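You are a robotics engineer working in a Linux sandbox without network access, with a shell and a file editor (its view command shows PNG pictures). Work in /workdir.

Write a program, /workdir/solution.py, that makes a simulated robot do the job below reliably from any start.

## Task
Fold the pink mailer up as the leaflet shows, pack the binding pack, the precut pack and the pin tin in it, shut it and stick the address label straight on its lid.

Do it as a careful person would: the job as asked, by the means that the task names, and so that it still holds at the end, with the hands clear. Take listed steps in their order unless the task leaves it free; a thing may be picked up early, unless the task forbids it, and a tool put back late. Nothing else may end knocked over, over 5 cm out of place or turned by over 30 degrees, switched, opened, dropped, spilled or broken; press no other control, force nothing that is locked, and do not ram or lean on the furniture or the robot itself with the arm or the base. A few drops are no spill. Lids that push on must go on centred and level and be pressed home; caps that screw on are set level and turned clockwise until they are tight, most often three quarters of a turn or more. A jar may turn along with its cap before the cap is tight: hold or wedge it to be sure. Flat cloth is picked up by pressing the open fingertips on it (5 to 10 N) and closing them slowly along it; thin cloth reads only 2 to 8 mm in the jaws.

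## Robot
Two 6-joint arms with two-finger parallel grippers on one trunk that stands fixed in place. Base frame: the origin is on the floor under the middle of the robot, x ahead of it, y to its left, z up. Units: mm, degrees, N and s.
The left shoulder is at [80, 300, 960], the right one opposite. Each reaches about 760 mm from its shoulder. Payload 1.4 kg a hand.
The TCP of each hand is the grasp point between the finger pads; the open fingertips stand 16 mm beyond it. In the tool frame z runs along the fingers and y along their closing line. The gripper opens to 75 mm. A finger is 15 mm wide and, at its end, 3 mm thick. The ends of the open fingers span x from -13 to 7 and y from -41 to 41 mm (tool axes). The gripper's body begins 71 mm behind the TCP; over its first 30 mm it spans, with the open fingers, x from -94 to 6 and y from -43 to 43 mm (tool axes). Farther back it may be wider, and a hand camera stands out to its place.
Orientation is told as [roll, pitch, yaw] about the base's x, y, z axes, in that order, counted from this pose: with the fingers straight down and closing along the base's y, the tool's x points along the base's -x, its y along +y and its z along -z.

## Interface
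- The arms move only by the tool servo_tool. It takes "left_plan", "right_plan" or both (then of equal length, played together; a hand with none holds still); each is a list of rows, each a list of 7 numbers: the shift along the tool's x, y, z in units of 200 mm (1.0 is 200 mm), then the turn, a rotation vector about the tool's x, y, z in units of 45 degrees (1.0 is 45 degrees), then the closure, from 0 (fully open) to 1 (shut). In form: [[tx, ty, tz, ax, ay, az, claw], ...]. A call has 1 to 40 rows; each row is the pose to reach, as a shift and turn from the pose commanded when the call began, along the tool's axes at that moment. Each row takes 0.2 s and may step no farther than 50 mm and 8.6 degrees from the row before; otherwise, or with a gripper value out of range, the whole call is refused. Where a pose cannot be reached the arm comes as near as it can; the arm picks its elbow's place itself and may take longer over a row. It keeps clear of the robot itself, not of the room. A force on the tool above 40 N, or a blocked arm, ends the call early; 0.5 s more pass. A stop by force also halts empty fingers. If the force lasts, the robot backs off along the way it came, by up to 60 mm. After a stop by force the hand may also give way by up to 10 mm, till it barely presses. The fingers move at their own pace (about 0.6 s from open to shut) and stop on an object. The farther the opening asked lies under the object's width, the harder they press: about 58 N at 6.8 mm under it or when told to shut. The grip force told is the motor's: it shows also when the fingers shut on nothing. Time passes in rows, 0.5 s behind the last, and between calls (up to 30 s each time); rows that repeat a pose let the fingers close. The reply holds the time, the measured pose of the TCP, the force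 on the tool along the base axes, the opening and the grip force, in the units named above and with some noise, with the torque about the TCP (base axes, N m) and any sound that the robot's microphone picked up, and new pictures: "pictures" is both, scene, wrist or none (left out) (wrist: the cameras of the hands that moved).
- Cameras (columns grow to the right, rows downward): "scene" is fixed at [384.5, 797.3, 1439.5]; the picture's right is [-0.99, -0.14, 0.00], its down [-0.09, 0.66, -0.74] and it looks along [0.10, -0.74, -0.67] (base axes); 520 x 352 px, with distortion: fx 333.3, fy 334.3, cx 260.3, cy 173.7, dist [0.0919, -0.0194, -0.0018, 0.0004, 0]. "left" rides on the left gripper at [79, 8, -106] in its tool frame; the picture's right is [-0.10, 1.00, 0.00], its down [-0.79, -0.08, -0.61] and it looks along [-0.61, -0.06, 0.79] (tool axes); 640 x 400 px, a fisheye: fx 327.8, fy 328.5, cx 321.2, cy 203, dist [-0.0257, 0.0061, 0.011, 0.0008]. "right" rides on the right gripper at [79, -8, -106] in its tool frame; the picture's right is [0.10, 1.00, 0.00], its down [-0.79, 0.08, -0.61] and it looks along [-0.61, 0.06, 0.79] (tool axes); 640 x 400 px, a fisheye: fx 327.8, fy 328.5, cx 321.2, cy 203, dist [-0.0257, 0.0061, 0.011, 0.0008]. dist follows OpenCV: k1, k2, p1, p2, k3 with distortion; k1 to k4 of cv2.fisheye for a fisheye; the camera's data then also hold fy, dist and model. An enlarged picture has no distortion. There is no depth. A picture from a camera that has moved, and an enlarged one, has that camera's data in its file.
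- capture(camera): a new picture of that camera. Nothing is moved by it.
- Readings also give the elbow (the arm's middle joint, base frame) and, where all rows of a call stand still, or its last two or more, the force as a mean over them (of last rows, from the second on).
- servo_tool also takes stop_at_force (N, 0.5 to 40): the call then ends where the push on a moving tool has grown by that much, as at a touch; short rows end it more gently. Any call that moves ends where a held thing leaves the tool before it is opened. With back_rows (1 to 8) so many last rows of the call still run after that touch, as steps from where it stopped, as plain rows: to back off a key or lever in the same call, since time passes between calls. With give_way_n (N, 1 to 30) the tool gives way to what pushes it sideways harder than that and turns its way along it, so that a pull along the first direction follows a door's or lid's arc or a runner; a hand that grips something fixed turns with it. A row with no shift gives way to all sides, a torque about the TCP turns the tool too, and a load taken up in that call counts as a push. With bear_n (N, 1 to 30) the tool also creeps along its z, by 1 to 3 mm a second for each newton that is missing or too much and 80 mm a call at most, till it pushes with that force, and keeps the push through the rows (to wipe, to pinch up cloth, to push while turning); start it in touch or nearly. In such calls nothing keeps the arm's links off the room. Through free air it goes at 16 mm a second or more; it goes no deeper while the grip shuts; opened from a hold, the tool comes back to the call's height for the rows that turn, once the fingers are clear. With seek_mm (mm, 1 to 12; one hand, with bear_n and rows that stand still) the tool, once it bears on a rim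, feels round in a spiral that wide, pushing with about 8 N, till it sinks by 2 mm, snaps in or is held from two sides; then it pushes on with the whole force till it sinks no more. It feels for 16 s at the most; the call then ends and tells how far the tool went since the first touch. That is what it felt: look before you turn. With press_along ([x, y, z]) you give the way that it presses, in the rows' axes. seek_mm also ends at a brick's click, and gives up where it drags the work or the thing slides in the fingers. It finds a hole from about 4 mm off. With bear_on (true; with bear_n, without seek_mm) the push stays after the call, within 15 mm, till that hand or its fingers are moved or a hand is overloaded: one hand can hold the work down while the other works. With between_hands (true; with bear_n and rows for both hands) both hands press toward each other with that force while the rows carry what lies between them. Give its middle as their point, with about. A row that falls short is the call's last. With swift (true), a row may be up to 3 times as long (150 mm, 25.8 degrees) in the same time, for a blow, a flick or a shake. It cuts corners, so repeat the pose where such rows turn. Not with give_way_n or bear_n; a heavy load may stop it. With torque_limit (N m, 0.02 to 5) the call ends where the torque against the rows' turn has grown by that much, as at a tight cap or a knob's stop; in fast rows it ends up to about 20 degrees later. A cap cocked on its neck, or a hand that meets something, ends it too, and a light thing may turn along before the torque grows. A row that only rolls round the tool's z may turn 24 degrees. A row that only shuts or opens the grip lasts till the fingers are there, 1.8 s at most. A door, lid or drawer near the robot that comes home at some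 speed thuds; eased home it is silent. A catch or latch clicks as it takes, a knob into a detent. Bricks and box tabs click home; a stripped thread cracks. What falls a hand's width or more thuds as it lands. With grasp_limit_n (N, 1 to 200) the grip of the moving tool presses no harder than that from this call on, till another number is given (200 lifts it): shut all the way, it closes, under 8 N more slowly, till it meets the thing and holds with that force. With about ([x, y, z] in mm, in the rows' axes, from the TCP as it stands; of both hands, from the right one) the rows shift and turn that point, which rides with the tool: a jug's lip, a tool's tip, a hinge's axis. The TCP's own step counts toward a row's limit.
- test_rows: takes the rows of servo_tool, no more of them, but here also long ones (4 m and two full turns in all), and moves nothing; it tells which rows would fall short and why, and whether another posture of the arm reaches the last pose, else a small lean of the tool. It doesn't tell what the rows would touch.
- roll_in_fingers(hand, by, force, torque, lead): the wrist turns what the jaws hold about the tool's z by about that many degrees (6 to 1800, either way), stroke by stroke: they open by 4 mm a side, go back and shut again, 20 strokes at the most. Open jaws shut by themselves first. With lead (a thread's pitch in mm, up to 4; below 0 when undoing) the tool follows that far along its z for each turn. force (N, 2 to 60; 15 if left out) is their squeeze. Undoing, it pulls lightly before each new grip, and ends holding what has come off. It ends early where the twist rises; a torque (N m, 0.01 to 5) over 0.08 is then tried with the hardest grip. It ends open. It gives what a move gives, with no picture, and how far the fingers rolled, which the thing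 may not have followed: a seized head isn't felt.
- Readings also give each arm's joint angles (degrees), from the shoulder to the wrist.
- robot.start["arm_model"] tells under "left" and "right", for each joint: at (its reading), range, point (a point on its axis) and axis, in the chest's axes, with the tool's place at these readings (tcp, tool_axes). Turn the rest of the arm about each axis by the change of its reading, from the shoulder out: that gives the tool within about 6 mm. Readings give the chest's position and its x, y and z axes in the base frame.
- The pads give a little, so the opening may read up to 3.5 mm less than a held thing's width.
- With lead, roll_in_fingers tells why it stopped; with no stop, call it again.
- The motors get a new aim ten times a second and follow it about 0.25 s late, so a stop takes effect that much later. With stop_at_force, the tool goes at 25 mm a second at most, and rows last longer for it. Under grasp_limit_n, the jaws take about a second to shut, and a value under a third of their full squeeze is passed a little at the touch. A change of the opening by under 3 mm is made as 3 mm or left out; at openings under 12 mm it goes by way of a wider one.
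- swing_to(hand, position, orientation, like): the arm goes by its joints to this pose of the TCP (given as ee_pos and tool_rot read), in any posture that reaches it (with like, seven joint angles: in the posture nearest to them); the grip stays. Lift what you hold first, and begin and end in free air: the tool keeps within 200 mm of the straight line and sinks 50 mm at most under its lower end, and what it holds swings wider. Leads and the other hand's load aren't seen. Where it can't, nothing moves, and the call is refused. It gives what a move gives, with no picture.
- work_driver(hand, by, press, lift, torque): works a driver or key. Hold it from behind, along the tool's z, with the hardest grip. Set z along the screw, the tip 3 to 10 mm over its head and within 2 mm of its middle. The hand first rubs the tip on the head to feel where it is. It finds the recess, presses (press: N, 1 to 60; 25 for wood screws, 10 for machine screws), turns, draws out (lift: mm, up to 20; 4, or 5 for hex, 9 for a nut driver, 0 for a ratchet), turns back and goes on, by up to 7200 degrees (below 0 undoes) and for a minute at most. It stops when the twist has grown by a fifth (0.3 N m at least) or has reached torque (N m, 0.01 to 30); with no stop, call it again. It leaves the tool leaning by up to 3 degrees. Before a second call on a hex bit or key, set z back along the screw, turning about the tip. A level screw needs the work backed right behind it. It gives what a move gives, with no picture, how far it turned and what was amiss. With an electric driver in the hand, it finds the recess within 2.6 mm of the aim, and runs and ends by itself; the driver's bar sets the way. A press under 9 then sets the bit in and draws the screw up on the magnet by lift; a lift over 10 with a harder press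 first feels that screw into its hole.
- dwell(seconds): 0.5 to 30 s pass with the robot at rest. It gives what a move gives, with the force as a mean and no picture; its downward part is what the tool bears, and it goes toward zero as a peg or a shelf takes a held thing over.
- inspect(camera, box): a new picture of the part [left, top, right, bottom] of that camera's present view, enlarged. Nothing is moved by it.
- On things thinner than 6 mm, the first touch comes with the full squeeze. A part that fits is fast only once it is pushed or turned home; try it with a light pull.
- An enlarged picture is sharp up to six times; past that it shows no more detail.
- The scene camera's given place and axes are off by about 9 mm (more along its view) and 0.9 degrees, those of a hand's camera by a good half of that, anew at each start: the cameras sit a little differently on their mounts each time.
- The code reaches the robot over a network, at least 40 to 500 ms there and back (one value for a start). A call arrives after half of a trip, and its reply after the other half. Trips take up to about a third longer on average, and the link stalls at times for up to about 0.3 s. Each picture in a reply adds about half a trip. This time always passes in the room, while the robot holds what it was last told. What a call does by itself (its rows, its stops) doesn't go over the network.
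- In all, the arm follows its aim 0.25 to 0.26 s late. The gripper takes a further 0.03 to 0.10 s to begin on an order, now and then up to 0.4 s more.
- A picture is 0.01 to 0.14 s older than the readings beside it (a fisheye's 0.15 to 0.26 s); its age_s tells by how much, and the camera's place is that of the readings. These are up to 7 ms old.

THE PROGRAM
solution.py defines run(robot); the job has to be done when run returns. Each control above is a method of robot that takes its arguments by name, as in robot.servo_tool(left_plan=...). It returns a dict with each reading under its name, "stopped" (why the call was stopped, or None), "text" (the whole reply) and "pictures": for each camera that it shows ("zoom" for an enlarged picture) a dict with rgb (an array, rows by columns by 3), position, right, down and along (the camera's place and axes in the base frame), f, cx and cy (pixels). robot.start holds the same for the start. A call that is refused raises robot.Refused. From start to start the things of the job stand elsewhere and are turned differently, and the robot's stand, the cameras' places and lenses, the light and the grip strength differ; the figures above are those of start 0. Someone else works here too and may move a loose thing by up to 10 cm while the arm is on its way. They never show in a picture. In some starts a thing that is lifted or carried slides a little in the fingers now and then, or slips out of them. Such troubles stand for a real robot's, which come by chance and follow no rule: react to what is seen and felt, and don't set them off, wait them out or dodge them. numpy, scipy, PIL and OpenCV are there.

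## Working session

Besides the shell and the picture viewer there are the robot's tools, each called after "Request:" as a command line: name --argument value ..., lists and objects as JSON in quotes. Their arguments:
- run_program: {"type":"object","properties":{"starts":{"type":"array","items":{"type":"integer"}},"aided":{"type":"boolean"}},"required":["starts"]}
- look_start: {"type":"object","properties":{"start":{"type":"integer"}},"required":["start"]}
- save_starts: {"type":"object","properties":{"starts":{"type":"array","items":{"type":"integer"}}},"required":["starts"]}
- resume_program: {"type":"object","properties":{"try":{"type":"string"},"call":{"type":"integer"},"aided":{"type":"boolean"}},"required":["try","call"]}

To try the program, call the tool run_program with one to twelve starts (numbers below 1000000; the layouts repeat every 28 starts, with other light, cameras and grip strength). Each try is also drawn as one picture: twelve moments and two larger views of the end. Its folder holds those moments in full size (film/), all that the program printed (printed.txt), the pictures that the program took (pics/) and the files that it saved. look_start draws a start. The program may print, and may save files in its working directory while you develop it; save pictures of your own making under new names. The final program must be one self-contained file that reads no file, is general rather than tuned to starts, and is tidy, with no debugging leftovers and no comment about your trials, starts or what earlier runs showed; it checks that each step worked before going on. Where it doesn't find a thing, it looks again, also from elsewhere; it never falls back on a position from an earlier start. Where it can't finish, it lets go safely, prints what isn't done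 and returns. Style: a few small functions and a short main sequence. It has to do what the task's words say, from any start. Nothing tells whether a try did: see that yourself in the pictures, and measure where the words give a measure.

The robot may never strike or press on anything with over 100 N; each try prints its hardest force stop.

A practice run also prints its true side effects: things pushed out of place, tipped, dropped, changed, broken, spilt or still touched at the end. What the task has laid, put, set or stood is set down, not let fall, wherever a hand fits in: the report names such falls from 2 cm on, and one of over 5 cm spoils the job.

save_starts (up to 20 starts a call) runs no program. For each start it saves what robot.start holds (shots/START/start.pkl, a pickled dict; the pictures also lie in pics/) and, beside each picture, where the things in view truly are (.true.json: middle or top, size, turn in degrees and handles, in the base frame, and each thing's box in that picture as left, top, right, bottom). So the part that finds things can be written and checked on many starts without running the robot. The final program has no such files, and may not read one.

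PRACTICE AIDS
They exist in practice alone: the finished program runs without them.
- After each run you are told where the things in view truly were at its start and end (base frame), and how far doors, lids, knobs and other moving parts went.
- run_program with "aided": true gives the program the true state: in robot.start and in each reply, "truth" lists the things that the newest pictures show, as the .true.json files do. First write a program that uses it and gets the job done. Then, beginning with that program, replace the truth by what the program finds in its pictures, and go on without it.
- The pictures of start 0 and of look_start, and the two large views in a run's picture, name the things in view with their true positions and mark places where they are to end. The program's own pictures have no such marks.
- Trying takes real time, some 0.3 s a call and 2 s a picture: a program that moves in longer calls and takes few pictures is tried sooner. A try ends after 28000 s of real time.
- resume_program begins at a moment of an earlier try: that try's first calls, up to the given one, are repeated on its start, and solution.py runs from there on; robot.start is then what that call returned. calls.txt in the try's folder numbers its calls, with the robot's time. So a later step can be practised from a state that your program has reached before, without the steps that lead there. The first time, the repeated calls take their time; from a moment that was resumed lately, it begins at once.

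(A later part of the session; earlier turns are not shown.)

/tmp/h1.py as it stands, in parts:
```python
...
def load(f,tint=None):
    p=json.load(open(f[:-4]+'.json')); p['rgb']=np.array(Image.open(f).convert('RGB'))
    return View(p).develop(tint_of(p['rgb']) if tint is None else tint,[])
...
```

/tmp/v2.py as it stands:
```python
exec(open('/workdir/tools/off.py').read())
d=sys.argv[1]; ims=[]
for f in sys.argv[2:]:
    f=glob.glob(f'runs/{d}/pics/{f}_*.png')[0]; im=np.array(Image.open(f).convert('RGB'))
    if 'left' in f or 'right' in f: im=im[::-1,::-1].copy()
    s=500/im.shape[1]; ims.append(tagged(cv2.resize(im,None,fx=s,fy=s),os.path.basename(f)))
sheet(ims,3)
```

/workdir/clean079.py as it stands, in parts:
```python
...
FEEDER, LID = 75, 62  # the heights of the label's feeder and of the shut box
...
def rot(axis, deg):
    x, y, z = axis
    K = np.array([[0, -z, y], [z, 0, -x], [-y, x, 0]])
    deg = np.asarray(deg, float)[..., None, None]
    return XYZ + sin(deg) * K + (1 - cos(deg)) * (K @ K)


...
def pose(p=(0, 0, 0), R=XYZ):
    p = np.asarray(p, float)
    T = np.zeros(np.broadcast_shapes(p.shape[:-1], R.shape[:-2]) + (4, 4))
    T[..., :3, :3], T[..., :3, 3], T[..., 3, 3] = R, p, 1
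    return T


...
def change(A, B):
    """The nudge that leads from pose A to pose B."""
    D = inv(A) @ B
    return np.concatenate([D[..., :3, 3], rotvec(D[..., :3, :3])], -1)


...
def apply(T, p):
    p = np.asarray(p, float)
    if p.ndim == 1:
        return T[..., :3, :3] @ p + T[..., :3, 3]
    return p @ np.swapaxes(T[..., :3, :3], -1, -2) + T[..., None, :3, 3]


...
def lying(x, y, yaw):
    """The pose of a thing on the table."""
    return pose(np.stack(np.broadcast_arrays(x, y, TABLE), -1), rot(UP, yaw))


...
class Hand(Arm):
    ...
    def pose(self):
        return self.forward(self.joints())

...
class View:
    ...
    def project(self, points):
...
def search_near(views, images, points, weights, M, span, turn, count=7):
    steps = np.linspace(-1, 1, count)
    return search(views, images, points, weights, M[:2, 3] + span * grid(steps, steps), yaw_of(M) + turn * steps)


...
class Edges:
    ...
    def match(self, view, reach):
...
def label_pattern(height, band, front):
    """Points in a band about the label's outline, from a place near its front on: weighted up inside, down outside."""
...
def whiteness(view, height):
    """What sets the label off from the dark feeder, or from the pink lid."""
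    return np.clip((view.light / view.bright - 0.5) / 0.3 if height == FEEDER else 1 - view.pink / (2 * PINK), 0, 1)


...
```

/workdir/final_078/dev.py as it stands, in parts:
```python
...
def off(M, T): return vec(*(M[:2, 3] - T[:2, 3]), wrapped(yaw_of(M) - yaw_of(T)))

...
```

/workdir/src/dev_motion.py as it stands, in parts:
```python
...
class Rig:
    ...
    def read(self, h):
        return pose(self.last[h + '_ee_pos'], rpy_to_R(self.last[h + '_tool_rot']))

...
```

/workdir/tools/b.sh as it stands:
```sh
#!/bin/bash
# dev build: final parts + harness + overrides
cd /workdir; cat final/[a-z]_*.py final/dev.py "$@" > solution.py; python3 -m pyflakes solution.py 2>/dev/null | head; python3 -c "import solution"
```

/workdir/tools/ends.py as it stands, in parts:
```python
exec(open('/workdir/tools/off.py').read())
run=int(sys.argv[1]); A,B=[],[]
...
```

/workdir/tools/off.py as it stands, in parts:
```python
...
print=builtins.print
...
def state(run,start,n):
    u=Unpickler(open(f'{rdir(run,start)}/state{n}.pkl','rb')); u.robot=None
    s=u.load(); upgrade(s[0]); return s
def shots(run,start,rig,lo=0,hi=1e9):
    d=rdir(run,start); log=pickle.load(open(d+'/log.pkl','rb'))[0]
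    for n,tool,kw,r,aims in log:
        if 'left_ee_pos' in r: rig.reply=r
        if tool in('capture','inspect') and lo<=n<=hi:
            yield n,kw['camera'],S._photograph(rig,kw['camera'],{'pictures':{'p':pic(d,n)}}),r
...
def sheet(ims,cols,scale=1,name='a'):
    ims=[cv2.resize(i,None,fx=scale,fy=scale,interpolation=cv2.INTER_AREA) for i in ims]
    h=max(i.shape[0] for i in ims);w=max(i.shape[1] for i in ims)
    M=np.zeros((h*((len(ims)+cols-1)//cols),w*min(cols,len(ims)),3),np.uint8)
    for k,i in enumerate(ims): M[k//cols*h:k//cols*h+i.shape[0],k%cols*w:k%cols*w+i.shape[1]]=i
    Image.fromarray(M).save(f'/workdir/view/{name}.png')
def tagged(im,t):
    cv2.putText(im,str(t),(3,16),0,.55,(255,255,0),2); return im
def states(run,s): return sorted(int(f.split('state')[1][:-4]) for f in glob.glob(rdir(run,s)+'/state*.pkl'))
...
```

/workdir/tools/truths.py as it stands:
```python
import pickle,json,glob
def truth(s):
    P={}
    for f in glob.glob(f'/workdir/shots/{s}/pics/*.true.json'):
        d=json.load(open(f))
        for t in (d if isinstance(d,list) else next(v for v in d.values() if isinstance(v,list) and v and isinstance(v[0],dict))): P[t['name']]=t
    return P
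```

```bash
cd /workdir; tools/b.sh exp/f0.py; cat > /tmp/h4.py <<'EOF'
exec(open('/workdir/tools/off.py').read())
import re
data=[]
for f in sorted(glob.glob('runs/0[67]*/out.txt')):
    run,s=int(f[5:8]),int(f.split('start')[1].split('/')[0]); rows=[]
    for l in open(f):
        m=re.match(r'\[(\d+)\] label \[(.*?)\] (\S+) tilt (\S+) in box \[(.*?)\] (\S+) (.*)',l)
        if m: rows.append((int(m[1]),float(m[4]),np.array(m[5].split(),float),float(m[6]),'off' in m[7]))
    hang=[r for r in rows if not r[4]]
    if len(hang)<6 or run<68: continue
    hang=hang[-6:]; end=[r for r in rows if r[4] and r[0]>hang[-1][0]]
    if not end or abs(end[-1][2][1])>30: continue
    n=hang[0][0]
    try:
        rig=state(run,s,[k for k in states(run,s) if k<n][-1])[0]
    except Exception as e: print(run,s,e); continue
    l=[l for l in open(f) if ' look ' in l and int(l[1:l.index(']')])<=n][-1]
    offs=np.array(l.split('off [')[1].split(']')[0].split(),float); tr=np.array(l.split('true [')[1].split(']')[0].split(),float)
    M=lying(*(tr[:2]+offs[:2]),tr[3]+offs[2])
    v=list(shots(run,s,rig,n,n))[0][2]
    data.append(dict(name=f'{run}_{s}',M=M,v=v,hang=hang[0],end=end[-1][2]))
    for k in ('colour','red','blue','clear'): setattr(v,k,None)
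pickle.dump(data,open('/tmp/h4.pkl','wb'))
print(len(data))
EOF
python3 /tmp/h4.py; cat > /tmp/h5.py <<'EOF'
exec(open('/workdir/tools/off.py').read())
data=pickle.load(open('/tmp/h4.pkl','rb')); ims=[]; D=[]
HANG=pose((0,4.5,LID+38),rot(X,-37))
for d in data:
    v,M=d['v'],d['M']; L=M; image=whiteness(v,LID)
    for band,span in ((9,15),(4.5,4),(4.5,1)):
        pts,w=label_pattern(0,band,15)
        L,score=search_near([v],[image],apply(HANG,pts),w,L,span,0)
    c=change(M,L); far=d['hang'][2][1]-4.5
    D.append((c[1],far,d['end'][1])); print(d['name'],c[:2],round(score,2),'hang',round(far,1),'end',d['end'][1])
    im=v.rgb.copy()
    o=v.project(apply(L@HANG,[(-30,0,0),(-30,45,0),(30,45,0),(30,0,0)])); c=np.int32(o.mean(0))
    im=cv2.resize(im,None,fx=2,fy=2); cv2.polylines(im,[np.int32(2*o+1)],False,(0,255,0),1)
    ims.append(tagged(im[max(2*c[1]-110,0):2*c[1]+110,2*c[0]-130:2*c[0]+130][::-1,::-1].copy(),d['name']))
D=np.array(D); print(np.corrcoef(D.T),(D[:,2]-D[:,0]).mean(),(D[:,2]-D[:,0]).std(),D[:,2].std())
sheet(ims[:24],6)
EOF
python3 /tmp/h5.py
```

```text
43
68_13 [0.  1.7] 0.7 hang 0.6 end -0.8
68_4 [-3.34  3.99] 0.66 hang 3.1 end 3.5
68_6 [  4.48 -14.89] 0.53 hang -10.3 end -14.3
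69_20 [ 4.04 -1.61] 0.67 hang -0.7 end -1.9
70_0 [-0.39  4.32] 0.67 hang 3.4 end 3.2
70_10 [ 7.22 -2.76] 0.6 hang -3.0 end -3.6
70_11 [-0.27  0.39] 0.53 hang 1.1 end 1.4
70_12 [2.37 3.99] 0.65 hang 3.4 end 2.6
70_15 [ 1.09 -1.26] 0.64 hang -1.4 end -1.2
70_17 [ 3.83 -6.52] 0.71 hang -2.8 end -4.6
70_26 [ 4.61 -0.75] 0.71 hang 0.6 end -0.3
70_5 [2.73 0.28] 0.5 hang -0.7 end -0.2
70_7 [ 8.17 -1.66] 0.68 hang -1.5 end -3.1
70_9 [11.2  -3.53] 0.7 hang -1.9 end -2.5
71_18 [ 4.62 -2.97] 0.59 hang -1.0 end -1.3
71_21 [0.21 1.69] 0.62 hang 1.4 end 1.0
71_22 [ 6.67 -0.62] 0.69 hang -1.3 end -2.8
71_24 [ 4.14 -2.93] 0.62 hang -1.6 end -4.7
71_26 [ 6.14 -1.83] 0.69 hang -1.7 end -3.9
71_3 [-1.23 -1.13] 0.61 hang -2.2 end -1.2
71_7 [ 5.07 -1.65] 0.68 hang -0.6 end -2.1
71_8 [0.17 0.99] 0.74 hang 0.9 end 1.2
72_0 [2.48 2.62] 0.74 hang 2.2 end 1.6
72_11 [7.64 0.94] 0.7 hang 1.4 end 0.6
72_21 [-3.14  1.16] 0.62 hang 0.2 end -0.0
72_27 [ 2.68 -0.26] 0.67 hang 0.3 end -0.3
72_29 [2.12 2.32] 0.74 hang 1.4 end 0.6
72_30 [ 7.08 -3.39] 0.75 hang -2.0 end -3.8
72_44 [ 3.42 -1.47] 0.56 hang -1.8 end -2.6
72_53 [ 5.89 -6.01] 0.73 hang -5.3 end -6.3
72_7 [ 7.22 -2.91] 0.73 hang -1.3 end -1.9
72_9 [10.75 -3.97] 0.69 hang -1.9 end -2.5
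77_31 [ 4.73 -1.65] 0.63 hang -1.6 end -1.5
77_33 [1.36 1.77] 0.78 hang 1.4 end -0.6
77_38 [ 6.29 -2.43] 0.71 hang -2.0 end -2.8
77_40 [1.4  1.34] 0.64 hang 0.7 end 1.5
77_43 [ 5.47 -4.15] 0.56 hang -4.2 end -4.8
77_45 [ 6.84 -6.24] 0.69 hang -5.3 end -5.9
77_46 [ 3.88 -0.98] 0.72 hang -0.2 end -0.2
77_47 [12.44 -0.39] 0.69 hang -0.2 end -0.8
77_50 [3.04 1.37] 0.71 hang 1.7 end 0.9
77_52 [0.54 0.91] 0.66 hang 0.4 end 0.4
77_54 [5.58 0.2 ] 0.67 hang 1.3 end 1.2
[[1.   0.96 0.95]
 [0.96 1.   0.96]
 [0.95 0.96 1.  ]] -0.3444629218976885 1.0612373609210364 3.0601063619517457
```

View /workdir/view/a.png

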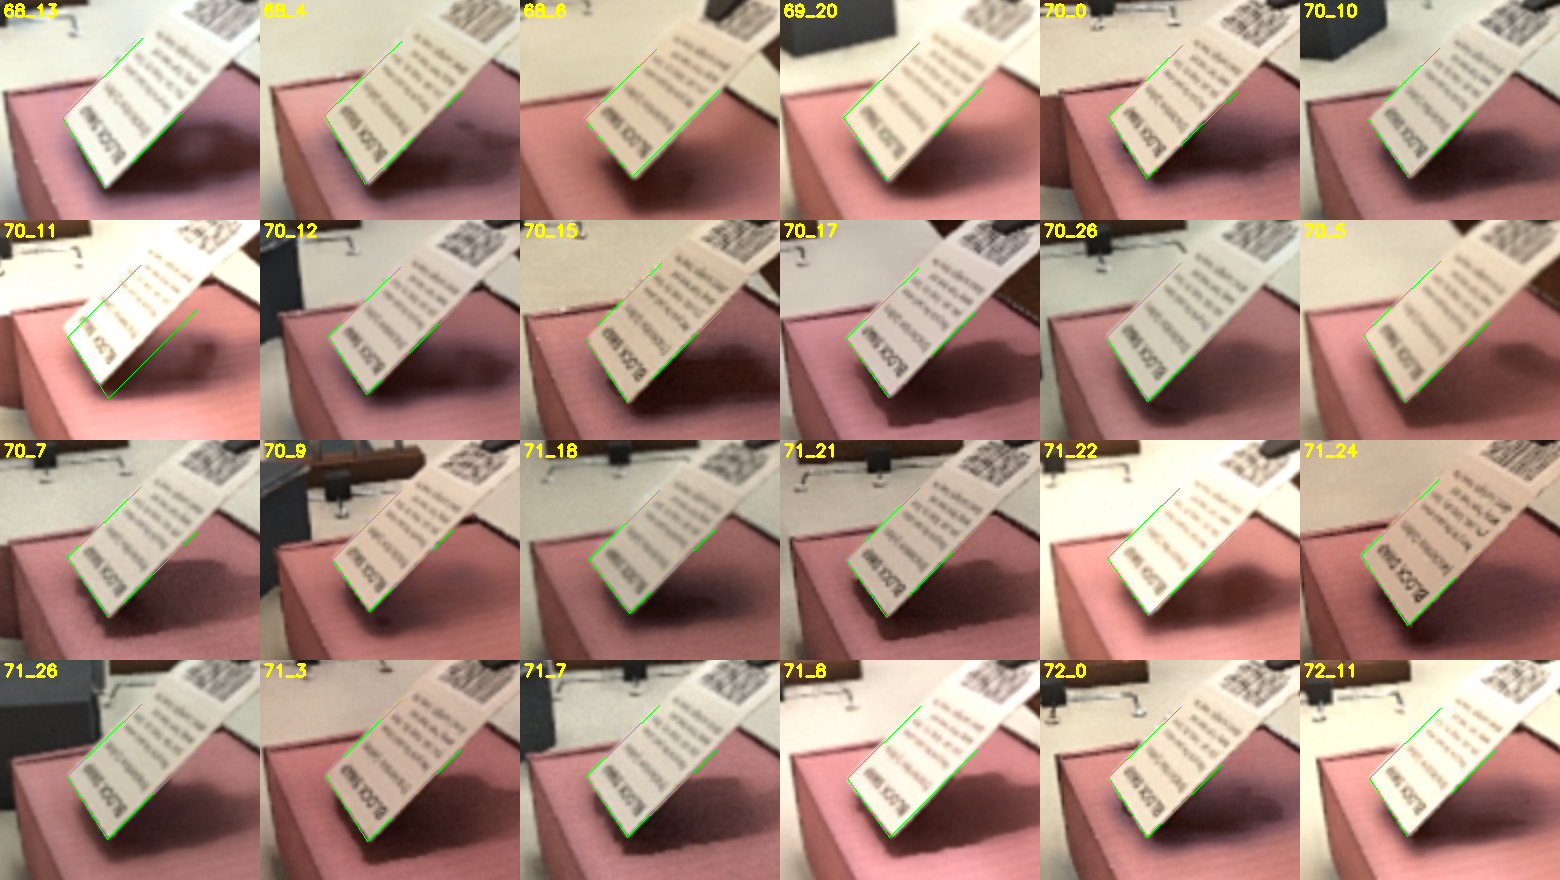

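```bash
cd /workdir && ls runs/079_start117/pics | grep png | sort -n | awk -F_ '$1>660 && $1<740' | tr '\n' ' '; cat runs/079_start117/printed.txt; for d in 070_start17 070_start7 071_start7 068_start4 067_start14; do echo "== $d"; grep -n -B3 -A7 "held thing" runs/$d/out.txt | cut -c1-200 | head -24; done
```

```text
661_zoom.png 663_right.png 672_zoom.png 674_right.png 675_zoom.png 681_left.png 700_zoom.png 701_zoom.png 704_zoom.png 706_left.png 707_zoom.png 711_left.png 720_zoom.png 722_left.png 733_zoom.png 735_left.png 736_zoom.png 739_zoom.png stopped in row 29 (left hand): the held thing left the tool; the commanded pose is now the measured one
The mailer is packed, shut and labelled.
== 070_start17
48-== 8 build the right wall done: call 616 t=1247 cpu=34 mem=196
49-[617] look 117/0.85 true [ 451  -29  741 -105    0] off [ 1.2 11.4  1.5] lid=-42
50-[640] look 210/0.86 true [430 -53 741 -78   0] off [ 3.4 10.1  0.8] lid=-42
51:   [641] *** {'stopped': 'stopped in row 4 (right hand): the held thing left the tool; the commanded pose is now the measured one'}
52:   [641] !!! stopped in row 4 (right hand): the held thing left the tool; the commanded pose is now the measured one ['stow:1929', 'put:2366', 'put:1416', 'reach:452', 'steer:443', 'move:418', 'mov
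53:   [642] *** {'stopped': 'stopped in row 1 (right hand): the held thing left the tool; the commanded pose is now the measured one'}
54-[651] look 139/0.84 true [430 -53 741 -78   0] off [ 2.6 11.4  0.8] lid=-42
55-[652] look 139/0.83 true [430 -53 741 -78   0] off [ 2.6 11.5  0.8] lid=-42
56-[657] look 221/0.83 true [430 -53 741 -78   0] off [ 3.4 10.2  0.8] lid=-42
57-== 9 pack the binding pack done: call 657 t=1337 cpu=35 mem=196
58-[658] look 120/0.83 true [430 -53 741 -78   0] off [ 2.1 11.3  0.9] lid=-42
59-[675] look 263/0.70 true [430 -53 741 -78   0] off [ 1.8 10.2  0.7] lid=-42
60-[685] put pin tin left [ 445  -93 -167] true [444.0, -100.0, 750.0] 0 in box [48.7  2.9 10. ]
== 070_start7
48-== 8 build the right wall done: call 607 t=1322 cpu=35 mem=196
49-[608] look 127/0.80 true [ 427  -26  741 -107    0] off [-10.1   4.8   0.1] rbe=-45(90) lid=-43(-47)
50-[630] look 195/0.82 true [424 -44 741 -78   0] off [-7.7  4.4  1. ] rbe=-45(90) lid=-44(-47)
51:   [631] *** {'stopped': 'stopped in row 4 (right hand): the held thing left the tool; the commanded pose is now the measured one'}
52:   [631] !!! stopped in row 4 (right hand): the held thing left the tool; the commanded pose is now the measured one ['stow:1929', 'put:2366', 'put:1416', 'reach:452', 'steer:443', 'move:418', 'mov
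53-[640] look 135/0.82 true [424 -44 741 -78   0] off [-8.2  5.1  1. ] rbe=-45(90) lid=-44
54-[641] look 136/0.82 true [424 -44 741 -78   0] off [-8.2  5.1  1. ] rbe=-45(90) lid=-44
55-[646] look 201/0.79 true [424 -44 741 -78   0] off [-7.9  5.2  1. ] rbe=-45(90) lid=-44
56-== 9 pack the binding pack done: call 646 t=1419 cpu=37 mem=196
57-[647] look 115/0.73 true [424 -44 741 -78   0] off [-10.5   5.1   0.5] rbe=-45(90) lid=-44
58-[663] look 177/0.82 true [424 -44 741 -78   0] off [-9.3  5.8  1. ] rbe=-45(90) lid=-44(-47)
59-[671] put pin tin left [428 -88  12] true [438.0, -96.0, 750.0] 0 in box [53.8  2.9 10. ]
== 071_start7
55-[658] look 202/0.84 true [407 -41 741 -78   0] off [-9.5  3.3  1. ] lid=-44
56-== 9 pack the binding pack done: call 658 t=1435 cpu=33 mem=214
57-[659] look 117/0.80 true [407 -41 741 -78   0] off [-9.4  3.2  0.9] lid=-44
58:   [672] *** {'stopped': 'stopped in row 7 (left hand): the held thing left the tool; the commanded pose is now the measured one'}
59:   [672] !!! stopped in row 7 (left hand): the held thing left the tool; the commanded pose is now the measured one ['stow:1958', 'approach:1597', 'travel:458', 'move:418', 'move:526']
60-[685] look 138/0.82 true [407 -41 741 -78   0] off [-9.4  3.   0.9] lid=-44
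61-[686] look 140/0.83 true [407 -41 741 -78   0] off [-9.4  3.   0.9] lid=-44
62-[692] look 217/0.85 true [407 -41 741 -78   0] off [-10.9   2.4   0.9] lid=-44
63-[707] look 170/0.72 true [407 -41 741 -78   0] off [-10.4   3.3   0.9] lid=-44
64-[715] put pin tin left [ 410  -88 -167] true [420.0, -90.0, 750.0] 180 in box [50.6  2.5 10. ]
65-[720] look 198/0.79 true [407 -41 741 -78   0] off [-10.8   2.6   0.9] lid=-44
66-== 10 pack the pin tin done: call 720 t=1555 cpu=36 mem=214
== 068_start4
50-[591] look 179/0.91 true [428 -38 741 -77   0] off [ 2.5 -5.  -0.6] rt=88(91) lid=-43
51-== 7 pack the binding pack done: call 591 t=1161 cpu=31 mem=311
52-[592] look 94/0.90 true [428 -38 741 -77   0] off [ 1.1 -5.1 -0.7] rt=88(91) lid=-43
53:   [605] *** {'stopped': 'stopped in row 4 (left hand): the held thing left the tool; the commanded pose is now the measured one'}
54:   [605] !!! stopped in row 4 (left hand): the held thing left the tool; the commanded pose is now the measured one ['stow:1867', 'pick:1382', 'move:414', 'move:516']
55-[617] look 121/0.81 true [428 -38 741 -77   0] off [ 1.  -5.6 -0.7] rt=88(92) lid=-43
56-[618] look 121/0.86 true [428 -38 741 -77   0] off [ 0.9 -5.6 -0.7] rt=88(92) lid=-43
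57-[624] look 151/0.78 true [428 -38 741 -77   0] off [ 0.7 -5.3 -0.6] rt=88(93) lid=-43
58-[642] look 132/0.74 true [428 -38 741 -77   0] off [ 1.1 -4.  -0.6] rt=88(93) lid=-43
59-[649] put pin tin left [442 -92  12] true [441.0, -88.0, 750.0] 0 in box [51.6  1.4 10. ]
60-[654] look 137/0.77 true [428 -38 741 -77   0] off [ 1.3 -4.4 -0.6] rt=88(93) lid=-43
61-== 8 pack the pin tin done: call 654 t=1269 cpu=38 mem=311
== 067_start14
2-[254.  -0.] 426 [('front', [438, 99, 12], 1.2), ('back', [399, 28, -62], 1.4), ('left', [450, 50, -72], 1.7), ('right', [414, 88, -104], 1.3), ('lid', [419, -67, -81], 0.2)]
3-== 1 find the packs done: call 138 t=263 cpu=10
4-[155] put binding pack right [ 340 -340  -30] true [323.0, -347.0, 748.0] 0 in box [367.8 403.3   8. ]
5:   [170] *** {'stopped': 'stopped in row 6 (left hand): the held thing left the tool; the commanded pose is now the measured one'}
6:   [170] !!! stopped in row 6 (left hand): the held thing left the tool; the commanded pose is now the measured one ['park:1428', 'put_on_table:1391', 'travel:454', 'move:414', 'move:516']
7-[206] put pin tin left [460 500 119] true [472.0, 489.0, 748.0] 0 in box [-108.3 -299.9    8. ]
8-[227] put precut pack left [340 500 119] true [351.0, 491.0, 748.0] 0 in box [   1.4 -350.9    8. ]
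9-== 2 move the packs aside done: call 229 t=430 cpu=14
10-[230] look 309/0.98 true [ 495  171  741 -156    0] off [-5.3 12.1  1.1] 
11-[231] look 308/0.98 true [ 495  171  741 -156    0] off [-5.6 11.3  1.3] 
12-[261] look 839/0.93 true [ 384  152  741 -110    0] off [-3.5  8.6  2. ] 
13-[281] look 705/0.90 true [370 132 741 -89   0] off [-3.3  9.   1.6] 
```

```bash
cd /workdir && python3 /tmp/v2.py 079_start117 674 681 700 704 706 711; python3 - <<'EOF'
import pickle,numpy as np
np.set_printoptions(precision=1,suppress=True,linewidth=200)
for d,lo,hi,nm,h in (('070_start17',630,657,'binding','right'),('070_start7',620,646,'binding','right'),('071_start7',664,676,'tin','left')):
    log=pickle.load(open(f'/workdir/runs/{d}/log.pkl','rb'))[0]
    for n,tool,kw,r,aims in log:
        if lo<=n<=hi and (n<hi-10 or 'truth' in r and tool=='capture' or d[2]=='1'):
            t=[t for t in r.get('truth') or [] if nm in t['name']]
            print(n,tool,r.get('time_s'),r.get(h+'_ee_pos'),r.get(h+'_finger_gap'),r.get(h+'_wrist_force'),[(x['centre'],x['yaw'],x['tilt']) for x in t],r.get('heard') or '')
    print()
EOF
```

```text
630 servo_tool 1285.0 [533.3, -341.4, 785.5] 60.2 [5.7, -0.3, -0.4] [([529.0, -353.0, 748.0], -91.0, 0)] 
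631 servo_tool 1286.2 [533.2, -345.3, 783.9] 60.2 [-0.9, -0.8, 0.2] [([529.0, -353.0, 748.0], -91.0, 0)] 
632 servo_tool 1287.4 [532.7, -350.6, 764.5] 60.2 [4.9, 0.1, -0.6] [([529.0, -353.0, 748.0], -91.0, 0)] 
633 servo_tool 1288.6 [532.4, -352.4, 762.1] 60.2 [0.5, 0.3, 0.0] [([529.0, -353.0, 748.0], -91.0, 0)] 
634 servo_tool 1292.2 [532.0, -352.6, 759.5] 38.9 [0.0, -0.5, -0.5] [([529.0, -353.0, 748.0], -91.0, 0)] 
635 servo_tool 1293.7 [531.7, -335.5, 806.1] 38.9 [-0.4, -0.2, -1.2] [([529.0, -338.0, 795.0], -91.0, 1)] 
636 servo_tool 1301.4 [427.3, -60.8, 857.3] 38.9 [-4.9, -2.5, -0.9] [([432.0, -57.0, 847.0], 11.0, 0)] 
637 swing_to 1302.4 [428.3, -60.4, 857.5] 38.9 [0.8, 0.3, -0.4] [([433.0, -56.0, 847.0], 11.0, 0)] 
638 inspect None None None None [([433.0, -56.0, 847.0], 11.0, 0)] 
639 servo_tool 1304.2 [428.2, -60.4, 857.3] 38.9 [0.2, 0.4, -0.2] [([433.0, -56.0, 847.0], 11.0, 0)] 
640 capture None None None None [([433.0, -56.0, 847.0], 11.0, 0)] 
641 servo_tool 1307.5 [430.9, -62.2, 789.5] 19.3 [3.8, 3.2, -0.7] [([433.0, -57.0, 750.0], 12.0, 0)] 
642 servo_tool 1308.7 [430.7, -62.0, 788.8] 0.0 [0.5, 0.1, -0.1] [([433.0, -57.0, 750.0], 12.0, 0)] 
643 servo_tool 1310.4 [431.0, -62.0, 789.0] 0.0 [0.3, -0.2, 0.4] [([433.0, -57.0, 750.0], 12.0, 0)] 
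644 servo_tool 1311.6 [431.0, -62.0, 789.0] 0.0 [-0.6, -0.3, -0.8] [([433.0, -57.0, 750.0], 12.0, 0)] 
645 swing_to 1312.7 [431.0, -62.0, 789.1] 0.0 [-0.7, -0.7, -0.3] [([433.0, -57.0, 750.0], 12.0, 0)] 
646 servo_tool 1314.4 [430.9, -61.8, 789.1] 15.1 [-0.2, 1.0, -0.3] [([433.0, -57.0, 750.0], 12.0, 0)] 
657 capture None None None None [([433.0, -57.0, 750.0], 12.0, 0)] 

620 servo_tool 1362.5 [315.1, -440.6, 791.5] 60.2 [-0.6, 0.2, 0.7] [([324.0, -422.0, 748.0], 59.0, 0)] 
621 servo_tool 1364.0 [319.4, -432.5, 768.4] 60.2 [0.6, -1.0, 2.3] [([324.0, -422.0, 748.0], 59.0, 0)] 
622 servo_tool 1365.2 [319.2, -431.4, 767.3] 60.2 [-0.2, -0.3, 1.4] [([324.0, -422.0, 748.0], 59.0, 0)] 
623 servo_tool 1368.9 [318.5, -429.8, 765.3] 38.9 [-0.3, -0.2, -0.2] [([323.0, -422.0, 748.0], 60.0, 0)] 
624 servo_tool 1370.6 [308.9, -445.6, 816.3] 38.9 [0.2, 1.3, -2.7] [([314.0, -437.0, 799.0], 60.0, 0)] 
625 servo_tool 1379.5 [371.1, -100.1, 961.2] 38.9 [-1.3, -2.6, -1.2] [([377.0, -103.0, 942.0], 13.0, 3)] 
626 servo_tool 1382.0 [421.4, -46.9, 864.3] 38.9 [-0.1, -0.6, 1.9] [([428.0, -51.0, 845.0], 12.0, 0)] 
627 swing_to 1383.1 [422.6, -47.4, 865.0] 38.9 [-0.2, 1.0, 0.1] [([428.0, -51.0, 845.0], 12.0, 0)] 
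628 inspect None None None None [([428.0, -51.0, 845.0], 12.0, 0)] 
629 servo_tool 1385.1 [422.5, -47.4, 864.9] 38.9 [-0.6, -0.4, -0.4] [([428.0, -51.0, 845.0], 12.0, 0)] 
630 capture None None None None [([428.0, -51.0, 845.0], 12.0, 0)] 
631 servo_tool 1388.5 [424.1, -45.3, 794.6] 19.3 [-1.2, -0.3, 0.5] [([430.0, -49.0, 750.0], 12.0, 0)] 
632 servo_tool 1390.3 [424.0, -45.5, 794.6] 0.0 [0.1, -0.4, 0.5] [([430.0, -49.0, 750.0], 12.0, 0)] 
633 servo_tool 1391.6 [424.0, -45.4, 794.6] 0.0 [0.6, 0.5, 0.4] [([430.0, -49.0, 750.0], 12.0, 0)] 
634 swing_to 1392.7 [424.0, -45.4, 794.6] 0.0 [-0.2, -0.3, 0.6] [([430.0, -49.0, 750.0], 12.0, 0)] 
635 servo_tool 1394.5 [424.2, -45.7, 794.6] 15.1 [0.7, 0.0, -0.2] [([430.0, -49.0, 750.0], 12.0, 0)] 
646 capture None None None None [([430.0, -49.0, 750.0], 12.0, 0)] 

664 servo_tool 1454.2 [519.9, 309.4, 847.8] 74.5 [-2.5, -0.3, -0.6] [([517.0, 357.0, 748.0], -179.0, 0)] 
665 capture None None None None [([517.0, 357.0, 748.0], -179.0, 0)] 
666 servo_tool 1456.5 [521.1, 338.0, 791.2] 74.5 [0.2, -1.0, -0.1] [([517.0, 357.0, 748.0], -179.0, 0)] 
667 servo_tool 1457.7 [519.4, 339.5, 788.0] 74.5 [1.1, 1.0, 0.5] [([517.0, 357.0, 748.0], -179.0, 0)] 
668 servo_tool 1459.0 [519.9, 350.3, 767.7] 74.5 [0.4, -0.3, 0.3] [([517.0, 357.0, 748.0], -179.0, 0)] 
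669 servo_tool 1460.2 [520.1, 350.9, 766.2] 74.5 [0.8, 0.0, 1.1] [([517.0, 357.0, 748.0], -179.0, 0)] 
670 servo_tool 1463.7 [518.8, 351.4, 764.6] 59.4 [-0.6, -0.1, 0.3] [([518.0, 357.0, 748.0], -179.0, 0)] 
671 servo_tool 1465.4 [517.5, 326.7, 808.6] 59.4 [-0.4, -0.8, -2.3] [([517.0, 335.0, 791.0], -179.0, 1)] 
672 servo_tool 1468.7 [476.5, 328.0, 915.6] 30.2 [-4.9, 0.4, -2.0] [([471.0, 365.0, 748.0], 103.0, 180)] 
673 servo_tool 1470.7 [518.1, 326.5, 816.1] 0.8 [-4.9, 0.1, 0.6] [([471.0, 365.0, 748.0], 103.0, 180)] 
674 swing_to 1471.8 [518.4, 326.2, 815.9] 0.8 [-1.4, 0.4, -0.5] [([471.0, 365.0, 748.0], 103.0, 180)] 
675 servo_tool 1473.3 [520.5, 339.1, 790.6] 0.8 [0.3, 0.1, 1.8] [([471.0, 365.0, 748.0], 103.0, 180)] 
676 servo_tool 1474.6 [519.2, 340.0, 788.0] 0.8 [0.2, 0.1, 0.5] [([471.0, 365.0, 748.0], 103.0, 180)] 
```

View /workdir/view/a.png

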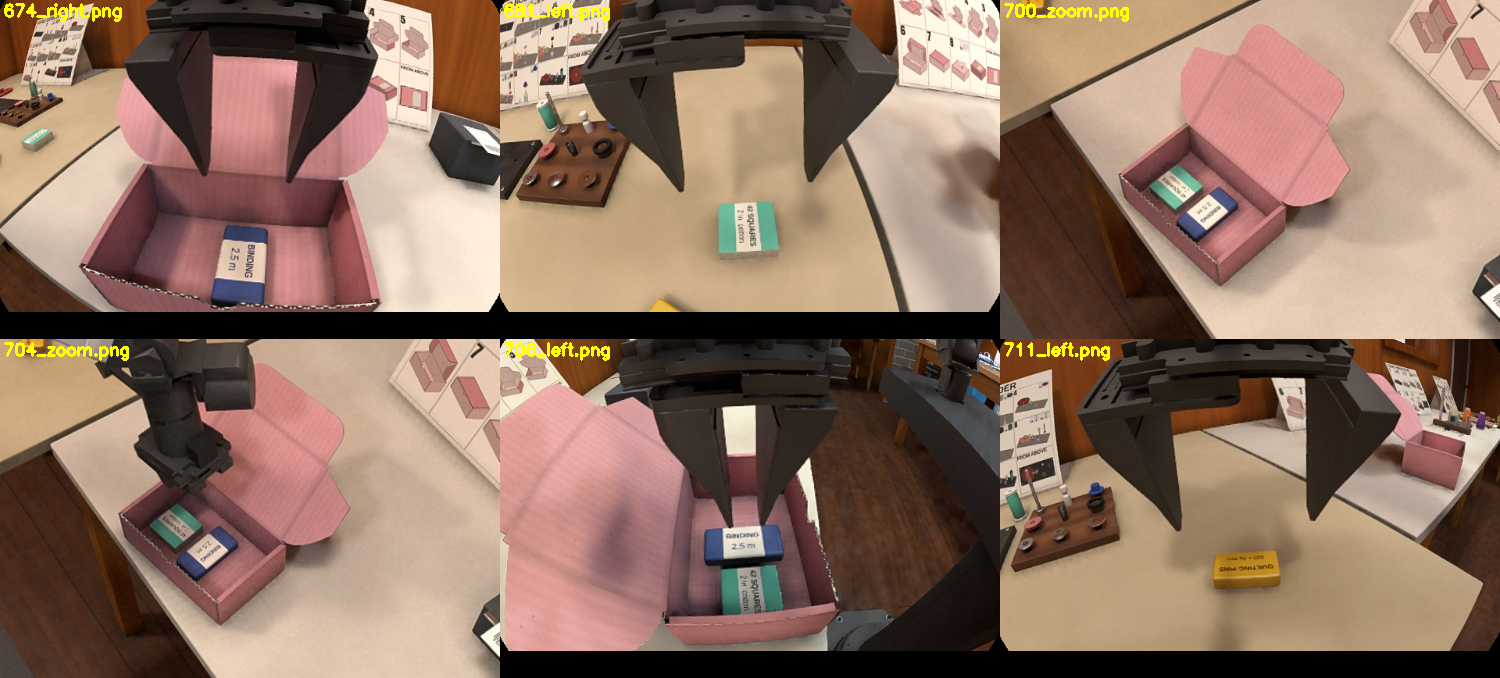

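```bash
cd /workdir && sed -n 110,340p final/l_walls.py; grep -n "look(" final/[a-z]_*.py | grep -v l_walls; cat runs/079_start113/printed.txt
```

```text
    box.expect({'front': 20}, 8)


def fold_front(rig):
    left, right, box = rig.left, rig.right, rig.box
    look(rig)
    if box.angles['front'] < 13:
        get_under_front(rig)
    else:
        start = front_stop(box.angles['front'], min(0.4 * box.angles['front'], 25))[0]
        approach(right, pose((0, -45, 15)) @ start, 0)
        right.move(box.M @ pose(-30 * Y) @ start, box.M @ start, step=10)
    left.travel(lifted(box.M @ FLOOR_PRESS, 60), 0)
    left.move(box.M @ FLOOR_PRESS, left.loaded(box.M @ FLOOR_PRESS, -22 * UP), step=10, hold=1)
    look(rig, left, right)
    check(box, 'front', 10, 100)
    stops = [front_stop(angle) for angle in sweep(box.angles['front'], 142, 13)]
    box.expect({'front': 45}, 20)
    right.steer(stops, box.M, limit=8, within=5)
    note_peak(rig)
    rig.wait(30)
    right.move(*[box.M @ front_stop(angle)[0] for angle in sweep(130, 70, 12)], box.M @ front_stop(70, 25)[0], step=15)
    left.move(box.M @ FLOOR_PRESS, lifted(box.M @ FLOOR_PRESS, 90), step=15)
    box.expect({'front': 82}, 8)
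    look(rig, left, right)
    check(box, 'front', 68, 100)
    left.rest()


def take_front(rig, name, grip):
    """Takes hold of the front wall as it leans, and sets it upright."""
    right, box = rig.right, rig.box

    def leaning(angles):
        return about(FRONT.origin, X, 88 - angles['front']) @ grip

    if not holds(right, name):
        release(right)
        box.expect({'front': min(box.angles['front'], 84)}, 7)
        take_hold(right, name, leaning)
        right.grip = about(FRONT.origin, X, box.angles['front'] - 88) @ right.grip
        right.move(box.M @ right.grip)
    box.expect({'front': 88}, 3)


def hold_front(rig, place):
    """Has the right hand hold the front wall, with the mailer at one of its places."""
    right = rig.right
    if not right.hold and ease(right, rig.box.M @ FRONT_GRIP, 30, rig.things(rig.box)) < 0.6:
        take_front(rig, 'middle of the front wall', FIRST_GRIP)
        carry(right, rig.places['regrip'])
    take_front(rig, 'front wall', FRONT_GRIP)
    carry(right, place)


def take_lid(rig):
    """Tips the blank by its front wall, takes the lid's corner and lays the floor down again."""
    left, right, box = rig.left, rig.right, rig.box
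    back, lid = box.angles['back'], box.angles['lid']
    share = np.clip(1 - back / 20, 0, 1)
    held, raised = box.M @ hanging(share)
    left.travel(lifted(backed(raised @ lid_grip(back, lid), 90), 60 * share), 55)
    right.move(held @ right.grip, step=10, hold=2)
    left.reach(backed(raised @ lid_grip(back, lid), 90), 3)
    note_tip(rig, raised, None)
    left.reach(raised @ lid_grip(back, lid))
    if not 0.7 < left.pinch(58) < 3.5:
        raise Failed('the left hand missed the lid')
    ts = np.linspace(0.1, 1, 10)
    lowered = [box.M @ tipped(1, 16 * share * (1 - t * t), 5 * share * (1 - t)) for t in ts]
    rig.move({left: [M @ lid_grip(back + 35 * share * t, lid + 5 * share * t) for M, t in zip(lowered, ts)],
              right: [M @ right.grip for M in lowered]})


def fold_back(rig):
    left, right, box = rig.left, rig.right, rig.box
    if box.angles['back'] >= 85:
        return
    hold_front(rig, rig.places['back'])
    look(rig)
    take_lid(rig)
    bear(right, 12)
    keys = [key for key in BACK_FOLD if key[0] > box.angles['back']]
    box.expect({'back': 45, 'lid': -20}, 20)
    left.steer([(lid_grip(*key), 0, [Y, UP]) for key in keys], box.M, limit=13, within=5)
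    note_peak(rig)
    rig.wait(30)
    left.steer([(lid_grip(*key), 0, [Y, UP]) for key in ((150, -72), (130, -56), (110, -40), (97, -25))], box.M, limit=10, within=6)
    T = box.M @ lid_grip(92, -30)
    left.move(T, (T, 50), hold=2)
    left.move(backed(T, 100))
    box.expect({'back': 90, 'lid': -40}, 8)
    box.expect({'left back ear': -25, 'right back ear': -25}, 12)
    look(rig, left)
    check(box, 'back', 85, 104)


# ---------------------------------------------------------------- the ears and the side walls

def push_ear(hand, wall, peak):
    rig, box, name = hand.rig, hand.rig.box, f'{hand.name} {wall} ear'

    def stop(angle):
        return ear_stop(hand.side, wall, box.angles, angle)

    first = box.angles[name]
    entry = box.M @ ear_entry(hand.side, wall, box.angles, first)
    hand.travel(entry[0], 0)
    hand.move(*entry[1:], step=20, hold=1)
    if norm(apply(hand.pose(), TIP) - apply(entry[-1], TIP)) > 14:
        raise Failed(f'the way to the {name} is blocked')
    stops, leave = [stop(angle) for angle in (*sweep(first, peak, 17), peak)], [stop(a)[0] for a in (peak - 30, 100, 65)]
    box.expect({name: 45}, 25)
    hand.steer(stops, box.M)
    note_peak(rig)
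    rig.wait(30)
    hand.move(*box.M @ leave, backed(box.M @ leave[-1], 70))
    box.expect({name: 86}, 30)
    box.expect({wall: box.angles[wall]}, 4)
    look(rig, hand)


def fold_ear(hand, wall):
    box, name, peak = hand.rig.box, f'{hand.name} {wall} ear', 150
    for _ in range(4):
        if box.angles[name] < 84:
            push_ear(hand, wall, peak)
            peak = min(peak + np.clip((89 - box.angles[name]) / 0.6, 6, 18), 178)
    check(box, name, 80, 108)


def get_under_side(hand):
    """Slips the fingers under the flat side wall while the other hand tips the mailer; returns the keys that follow."""
    rig, box, side, holder = hand.rig, hand.rig.box, hand.side, hand.other
    hand.travel(lifted(box.M @ beside_wall(side, 150, 12), 80), 0)
    hand.move(box.M @ beside_wall(side, 150, 12), step=20)
    holder.move(box.M @ tipped(side, 8, 2, 150 if side > 0 else 93) @ holder.grip, step=10, hold=2)
    hand.move(box.M @ beside_wall(side, 107, 6), step=15)
    rig.move({hand: [box.M @ roll_stop(side, *key)[0] for key in ROLL_KEYS[:2]],
              holder: [box.M @ holder.grip, holder.loaded(box.M @ holder.grip, -8 * UP)]}, step=10)
    return ROLL_KEYS[2:]


def get_over_side(hand, outer, inner):
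    """Brings the open fingers over a side wall that has sprung back half way; returns the keys that follow."""
    first = (outer, inner - 20, 40, min(105 - outer, 50), 25, 60, 1.5)
    T, gap, _ = roll_stop(hand.side, *first)
    hand.travel(backed(hand.rig.box.M @ T, 70), gap)
    hand.move(hand.rig.box.M @ T, step=15)
    return np.vstack([first, REROLL_KEYS])


def lock_side(hand):
    """Squeezes the rolled wall and draws it down until its tabs click into the floor."""
    rig, M, side = hand.rig, hand.rig.box.M, hand.side
    for height in (14, 18, 22):
        hand.move((M @ wall_grip(side, height), 0), hold=6, grasp_limit_n=30)
        if hand.opening() < 9:
            break
        hand.set_gap(28)
    for force in (8, 12, 15):
        if 'click' not in rig.heard:
            hand.move(hand.loaded(M @ wall_grip(side, 12), -force * UP), step=4, hold=3, grasp_limit_n=5)
    hand.move(M @ wall_grip(side, 10), (M @ wall_grip(side, 10), 22), hold=1)
    hand.move(lifted(M @ wall_grip(side), 65), step=15)


def fold_side(hand):
    rig, box, side = hand.rig, hand.rig.box, hand.side
    creases = [side_name(side) + part for part in ('outer', 'top', 'inner')]
    outer, top, inner = map(box.angles.get, creases)
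    keys = get_under_side(hand) if outer < 25 else get_over_side(hand, outer, top + inner)
    note_peak(rig)
    stops = [roll_stop(side, *key) for a, b in zip(keys, keys[1:]) for key in np.linspace(a, b, 5)[1:]]
    box.expect(dict(zip(creases, (52, 45, 45))), 15)
    rig.heard = ''
    hand.steer(stops, box.M, step=12)
    note_peak(rig)
    if norm(change(hand.pose(), box.M @ stops[-1][0])[:3]) > 22:
        raise Failed(f'the {hand.name} wall did not roll over')
    lock_side(hand)
    if 'click' not in rig.heard:
        look(rig, hand)
        check(box, creases[0], 80, 100)


def bear_on_wall(hand, press, force):
    """Presses on the top of a side wall; returns the poses that lead off it."""
    approach(hand, backed(press, 45), 0)
    T = hand.rig.box.M @ press
    hand.reach(lifted(T, 6), 1.5)
    hand.move(lifted(T, -7), step=6, hold=2)
    hand.move(hand.loaded(lifted(T, -7), -force * UP), step=6, hold=3)
    return [lifted(T, -7), lifted(T, 5), backed(T, 45)]


def build_side(rig, side):
    """Folds one side's ears in and rolls its wall over them, while the other hand holds the mailer."""
    hand, box, name = rig.hand(side), rig.box, side_name(side)
    if side > 0:
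        hold_front(rig, rig.places['left'])
    else:
        hold_wall(rig.left, rig.places['right'])
    bear(hand.other, 8)
    look(rig, hand)
    if box.angles[name + 'outer'] < 75:
        fold_ear(hand, 'front')
        fold_ear(hand, 'back')
        fold_side(hand)
    creases = [name + part for part in ('outer', 'top', 'inner', 'front ear', 'back ear')]
    box.expect(dict.fromkeys(['front', 'back', *creases], 90), 2)
    for force in (18, 28):
        if 'click' not in rig.heard:
            hand.move(*bear_on_wall(hand, wall_press(side), force), step=10)
    look(rig, hand)
    check(box, name + 'outer', 82, 98)
    if 'click' not in rig.heard:
        raise Failed(f'the {name}wall did not click home')
    box.lock(creases + ['front', 'back'] * (side < 0))


def hold_wall(hand, place):
    """Has a hand hold its locked side wall, with the mailer at a place."""
    take_hold(hand, 'side wall', lambda angles: wall_grip(hand.side), 28, 65, 6)
    release(hand.other)
    hand.other.rest()
    carry(hand, place)
final/f_see.py:163:def look(rig, *hands):
final/f_see.py:187:    note_look(rig, seen)
final/k_packs.py:176:        look(rig)
final/m_lid.py:12:    look(rig)
final/m_lid.py:78:    look(rig, hand)
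final/m_lid.py:101:    look(rig)
final/m_lid.py:131:    look(rig, right)
final/m_lid.py:154:    look(rig)
final/z_main.py:24:        look(rig)
final/z_main.py:27:        look(rig)
the mailer does not look as it should
the mailer does not look as it should
the mailer does not look as it should
the mailer does not look as it should
Not done: fold the right wing, make room for the left wing, fold the left wing, shut the lid, stick the label on, press the label down, check lid and label
```

```bash
cd /workdir && cat final/j_plan.py; grep -n "def glances" -A22 final/g_calibrate.py;  grep -n "def overviews" -A14 final/*.py
```

```text
# ---------------------------------------------------------------- choosing where to work

NOTHING = cKDTree([(0, 0, 0)])


def ease(hand, T, gap, things):
    """How well a hand can take up these poses: 1 is with room to spare, below 0 is not at all."""
    q, margin = hand.solve(T)
    _, room, stand = hand.room(q, gap, things)
    return np.min([margin / 10, room / 15, stand / 20], 0)


class Stage:
    """A piece of work: the mailer's usual place for it, its shapes, and the poses that both hands take up together."""

    def __init__(self, usual, shapes, pairs, rule=None):
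        self.usual, self.rule = vec(*usual), rule or supported
        self.outline = np.vstack([placed(folded(angles), RIM_PANEL[::4], RIM[::4]) for angles in shapes])
        self.pairs = pairs

    def ease(self, rig, M):
        things = cKDTree(rig.bench.points())
        room = rig.bench.room(apply(M, self.outline)) + np.maximum(self.outline[:, 2] - 90, 0)
        scores = [self.rule(rig.bench, M), (room.min(-1) - 8) / 20 - (room < 8).sum(-1) / 10]
        for pair in self.pairs:
            poses = [(hand, M @ T) for hand, T in zip(rig.hands, pair) if T is not None]
            scores += [ease(hand, T, 30, things) for hand, T in poses]
            if len(poses) == 2:
                scores.append(arm_gap(*(hand.shapes(hand.solve(T)[0]) for hand, T in poses)) / 20)
        return np.min(scores, 0)

    def place(self, rig):
        best = self.usual
        for steps, counts in (((14, 40, 8), (8, 4, 2)), ((4, 14, 3), (2, 2, 2))) * 2:
            tries = best + steps * grid(*(range(-n, n + 1) for n in counts))
            scores = np.concatenate([self.ease(rig, lying(*part.T)) for part in np.array_split(tries, 4)])
            best = tries[(np.minimum(scores, 1.2) - norm((tries - self.usual) / (900, 1500, 150))).argmax()]
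        return lying(*best)

    def space(self, rig, M):
        """Points of the mailer and the hands that come low over the table."""
        points = [apply(M, self.outline), apply(M, surface(FLAT)[abs(SURFACE[:, 1]) < 60])]
        for hand, T in ((h, T) for pair in self.pairs for h, T in zip(rig.hands, pair) if T is not None):
            points.append(hand.balls(hand.solve(M @ T)[0]) - np.outer(RADII, UP))
        points = np.vstack(points)
        return points[points[:, 2] < TABLE + 35]


def supported(bench, M):
    """The mailer's floor lies on the table."""
    front, left = bench.inside(apply(M, grid((-70, 70), (-58, 58), [0])))
    return np.minimum(front, left).min(-1) / 10


def overhanging(bench, M):
    """The left wall's corner hangs over the table's edge, far enough to tip the blank by."""
    return np.minimum(1.4 - abs(bench.inside(apply(M, CORNER))[0] + 24) / 7, 1.6 - abs(yaw_of(inv(bench.frame) @ M) - 13) / 5)


def side_stage(side, usual, holder, shape):
    stops = [*ear_entry(side, 'front', shape, 0)[1:], *ear_entry(side, 'back', shape, -45)]
    stops += [ear_stop(side, wall, shape, angle)[0] for wall, angle in (('front', 150), ('back', 0), ('back', 150))]
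    stops += [beside_wall(side, 150, 12), wall_grip(side, 12)]
    stops += [roll_stop(side, *key)[0] for key in ROLL_KEYS[2:7]]
    return Stage(usual, [shape], [(T, holder)[::side] for T in stops])


def wrapping(name, angles):
    return [flap_entry(name, angles)[0][0], flap_stop(name, angles, 0)[0], flap_stop(name, angles, 150)[0]]


def packing_stage(usual):
    pairs = [(lifted(slot(pack), height), None)[::pack.side] for pack in new_packs() for height in (0, 100)]
    pairs += [(wall_grip(1), None), (backed(lid_clamp(-42), 90), None)]
    pairs += [(lid_clamp(15), T) for T in wrapping('tuck', open_box(15))]
    pairs += [(lid_clamp(-8), T) for T in wrapping('right wing', open_box(-8, 70))]
    return Stage(usual, [open_box(-42)], pairs)


def shutting_stage(usual):
    pairs = [(T, tuck_clamp(-8, 70)) for T in (*backed(lid_clamp(-8), vec(0, 90)), *wrapping('left wing', open_box(-8, 70)))]
    pairs += [(CLEAR_OF_WING, lifted(hook_stop(-8, 70, 18)[0], 25))]
    pairs += [(label_press(0, 25), pose((0, -way, LID)) @ label_stop(roll, 13)) for roll in (90, -90) for way in (0, 22)]
    return Stage(usual, [open_box(-8)], pairs)


def stages():
    walls = {'front': 88, 'back': 88, 'lid': -40}
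    left_wall = {'left ' + name: 90 for name in ('front ear', 'back ear', 'outer', 'top', 'inner')}
    held, raised = hanging(1)
    return {
        'front': Stage((460, 20, 13), [FLAT], [(None, under_front(-45, 30)), (None, under_front(-20))]
                       + [(FLOOR_PRESS, front_stop(angle)[0]) for angle in (20, 90, 140)] + [(None, FIRST_GRIP)], overhanging),
        'regrip': Stage((410, 20, -50), [{'front': 88}],
                        [(None, backed(grip, way)) for grip in (FIRST_GRIP, FRONT_GRIP) for way in (0, 60)]),
        'back': Stage((405, 10, -62), [{'front': 88}],
                      [(backed(raised @ lid_grip(0, 0), way), held @ FRONT_GRIP) for way in (0, 90)]
                      + [(lid_grip(*key), FRONT_GRIP) for key in BACK_FOLD[::2]]),
        'left': side_stage(1, (450, 50, -72), FRONT_GRIP, walls),
        'right': side_stage(-1, (450, -20, -104), wall_grip(1), walls | left_wall),
        'packing': packing_stage((425, -40, -77)),
        'shutting': shutting_stage((425, -40, -77))}


STAGES = stages()


def plan(rig):
    survey(rig)
    rig.places = {name: stage.place(rig) for name, stage in STAGES.items()}
72:def glances(hand, count):
73-    """Views of the mailer from a free hand, one after another; then the hand goes to its rest."""
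74-    for T in viewpoints(hand, count):
75-        hand.travel(T, 75)
76-        yield hand_view(hand)
77-    hand.rest()
78-
79-
80-def overviews(rig):
81-    """Views of the whole table, one after another: from the scene camera, then from the hands held high."""
82-    rig.rest()
83-    yield scene_view(rig)
84-    for hand in rig.hands:
85-        for x, y, towards in ((330, 300, 0), (330, 330, -80), (350, 90, 40)):
86-            hand.other.rest()
87-            hand.travel(at((x, y * hand.side, 955), lean(towards * hand.side, 0)), 75)
88-            yield hand_view(hand)
89-        hand.rest()
90-
91-
92-def find_mailer(rig, angles, agreement):
93-    """Looks for the mailer all over the table; returns its pose."""
94-    for view in overviews(rig):
final/g_calibrate.py:80:def overviews(rig):
final/g_calibrate.py-81-    """Views of the whole table, one after another: from the scene camera, then from the hands held high."""
final/g_calibrate.py-82-    rig.rest()
final/g_calibrate.py-83-    yield scene_view(rig)
final/g_calibrate.py-84-    for hand in rig.hands:
final/g_calibrate.py-85-        for x, y, towards in ((330, 300, 0), (330, 330, -80), (350, 90, 40)):
final/g_calibrate.py-86-            hand.other.rest()
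final/g_calibrate.py-87-            hand.travel(at((x, y * hand.side, 955), lean(towards * hand.side, 0)), 75)
final/g_calibrate.py-88-            yield hand_view(hand)
final/g_calibrate.py-89-        hand.rest()
final/g_calibrate.py-90-
final/g_calibrate.py-91-
final/g_calibrate.py-92-def find_mailer(rig, angles, agreement):
final/g_calibrate.py-93-    """Looks for the mailer all over the table; returns its pose."""
final/g_calibrate.py-94-    for view in overviews(rig):
```

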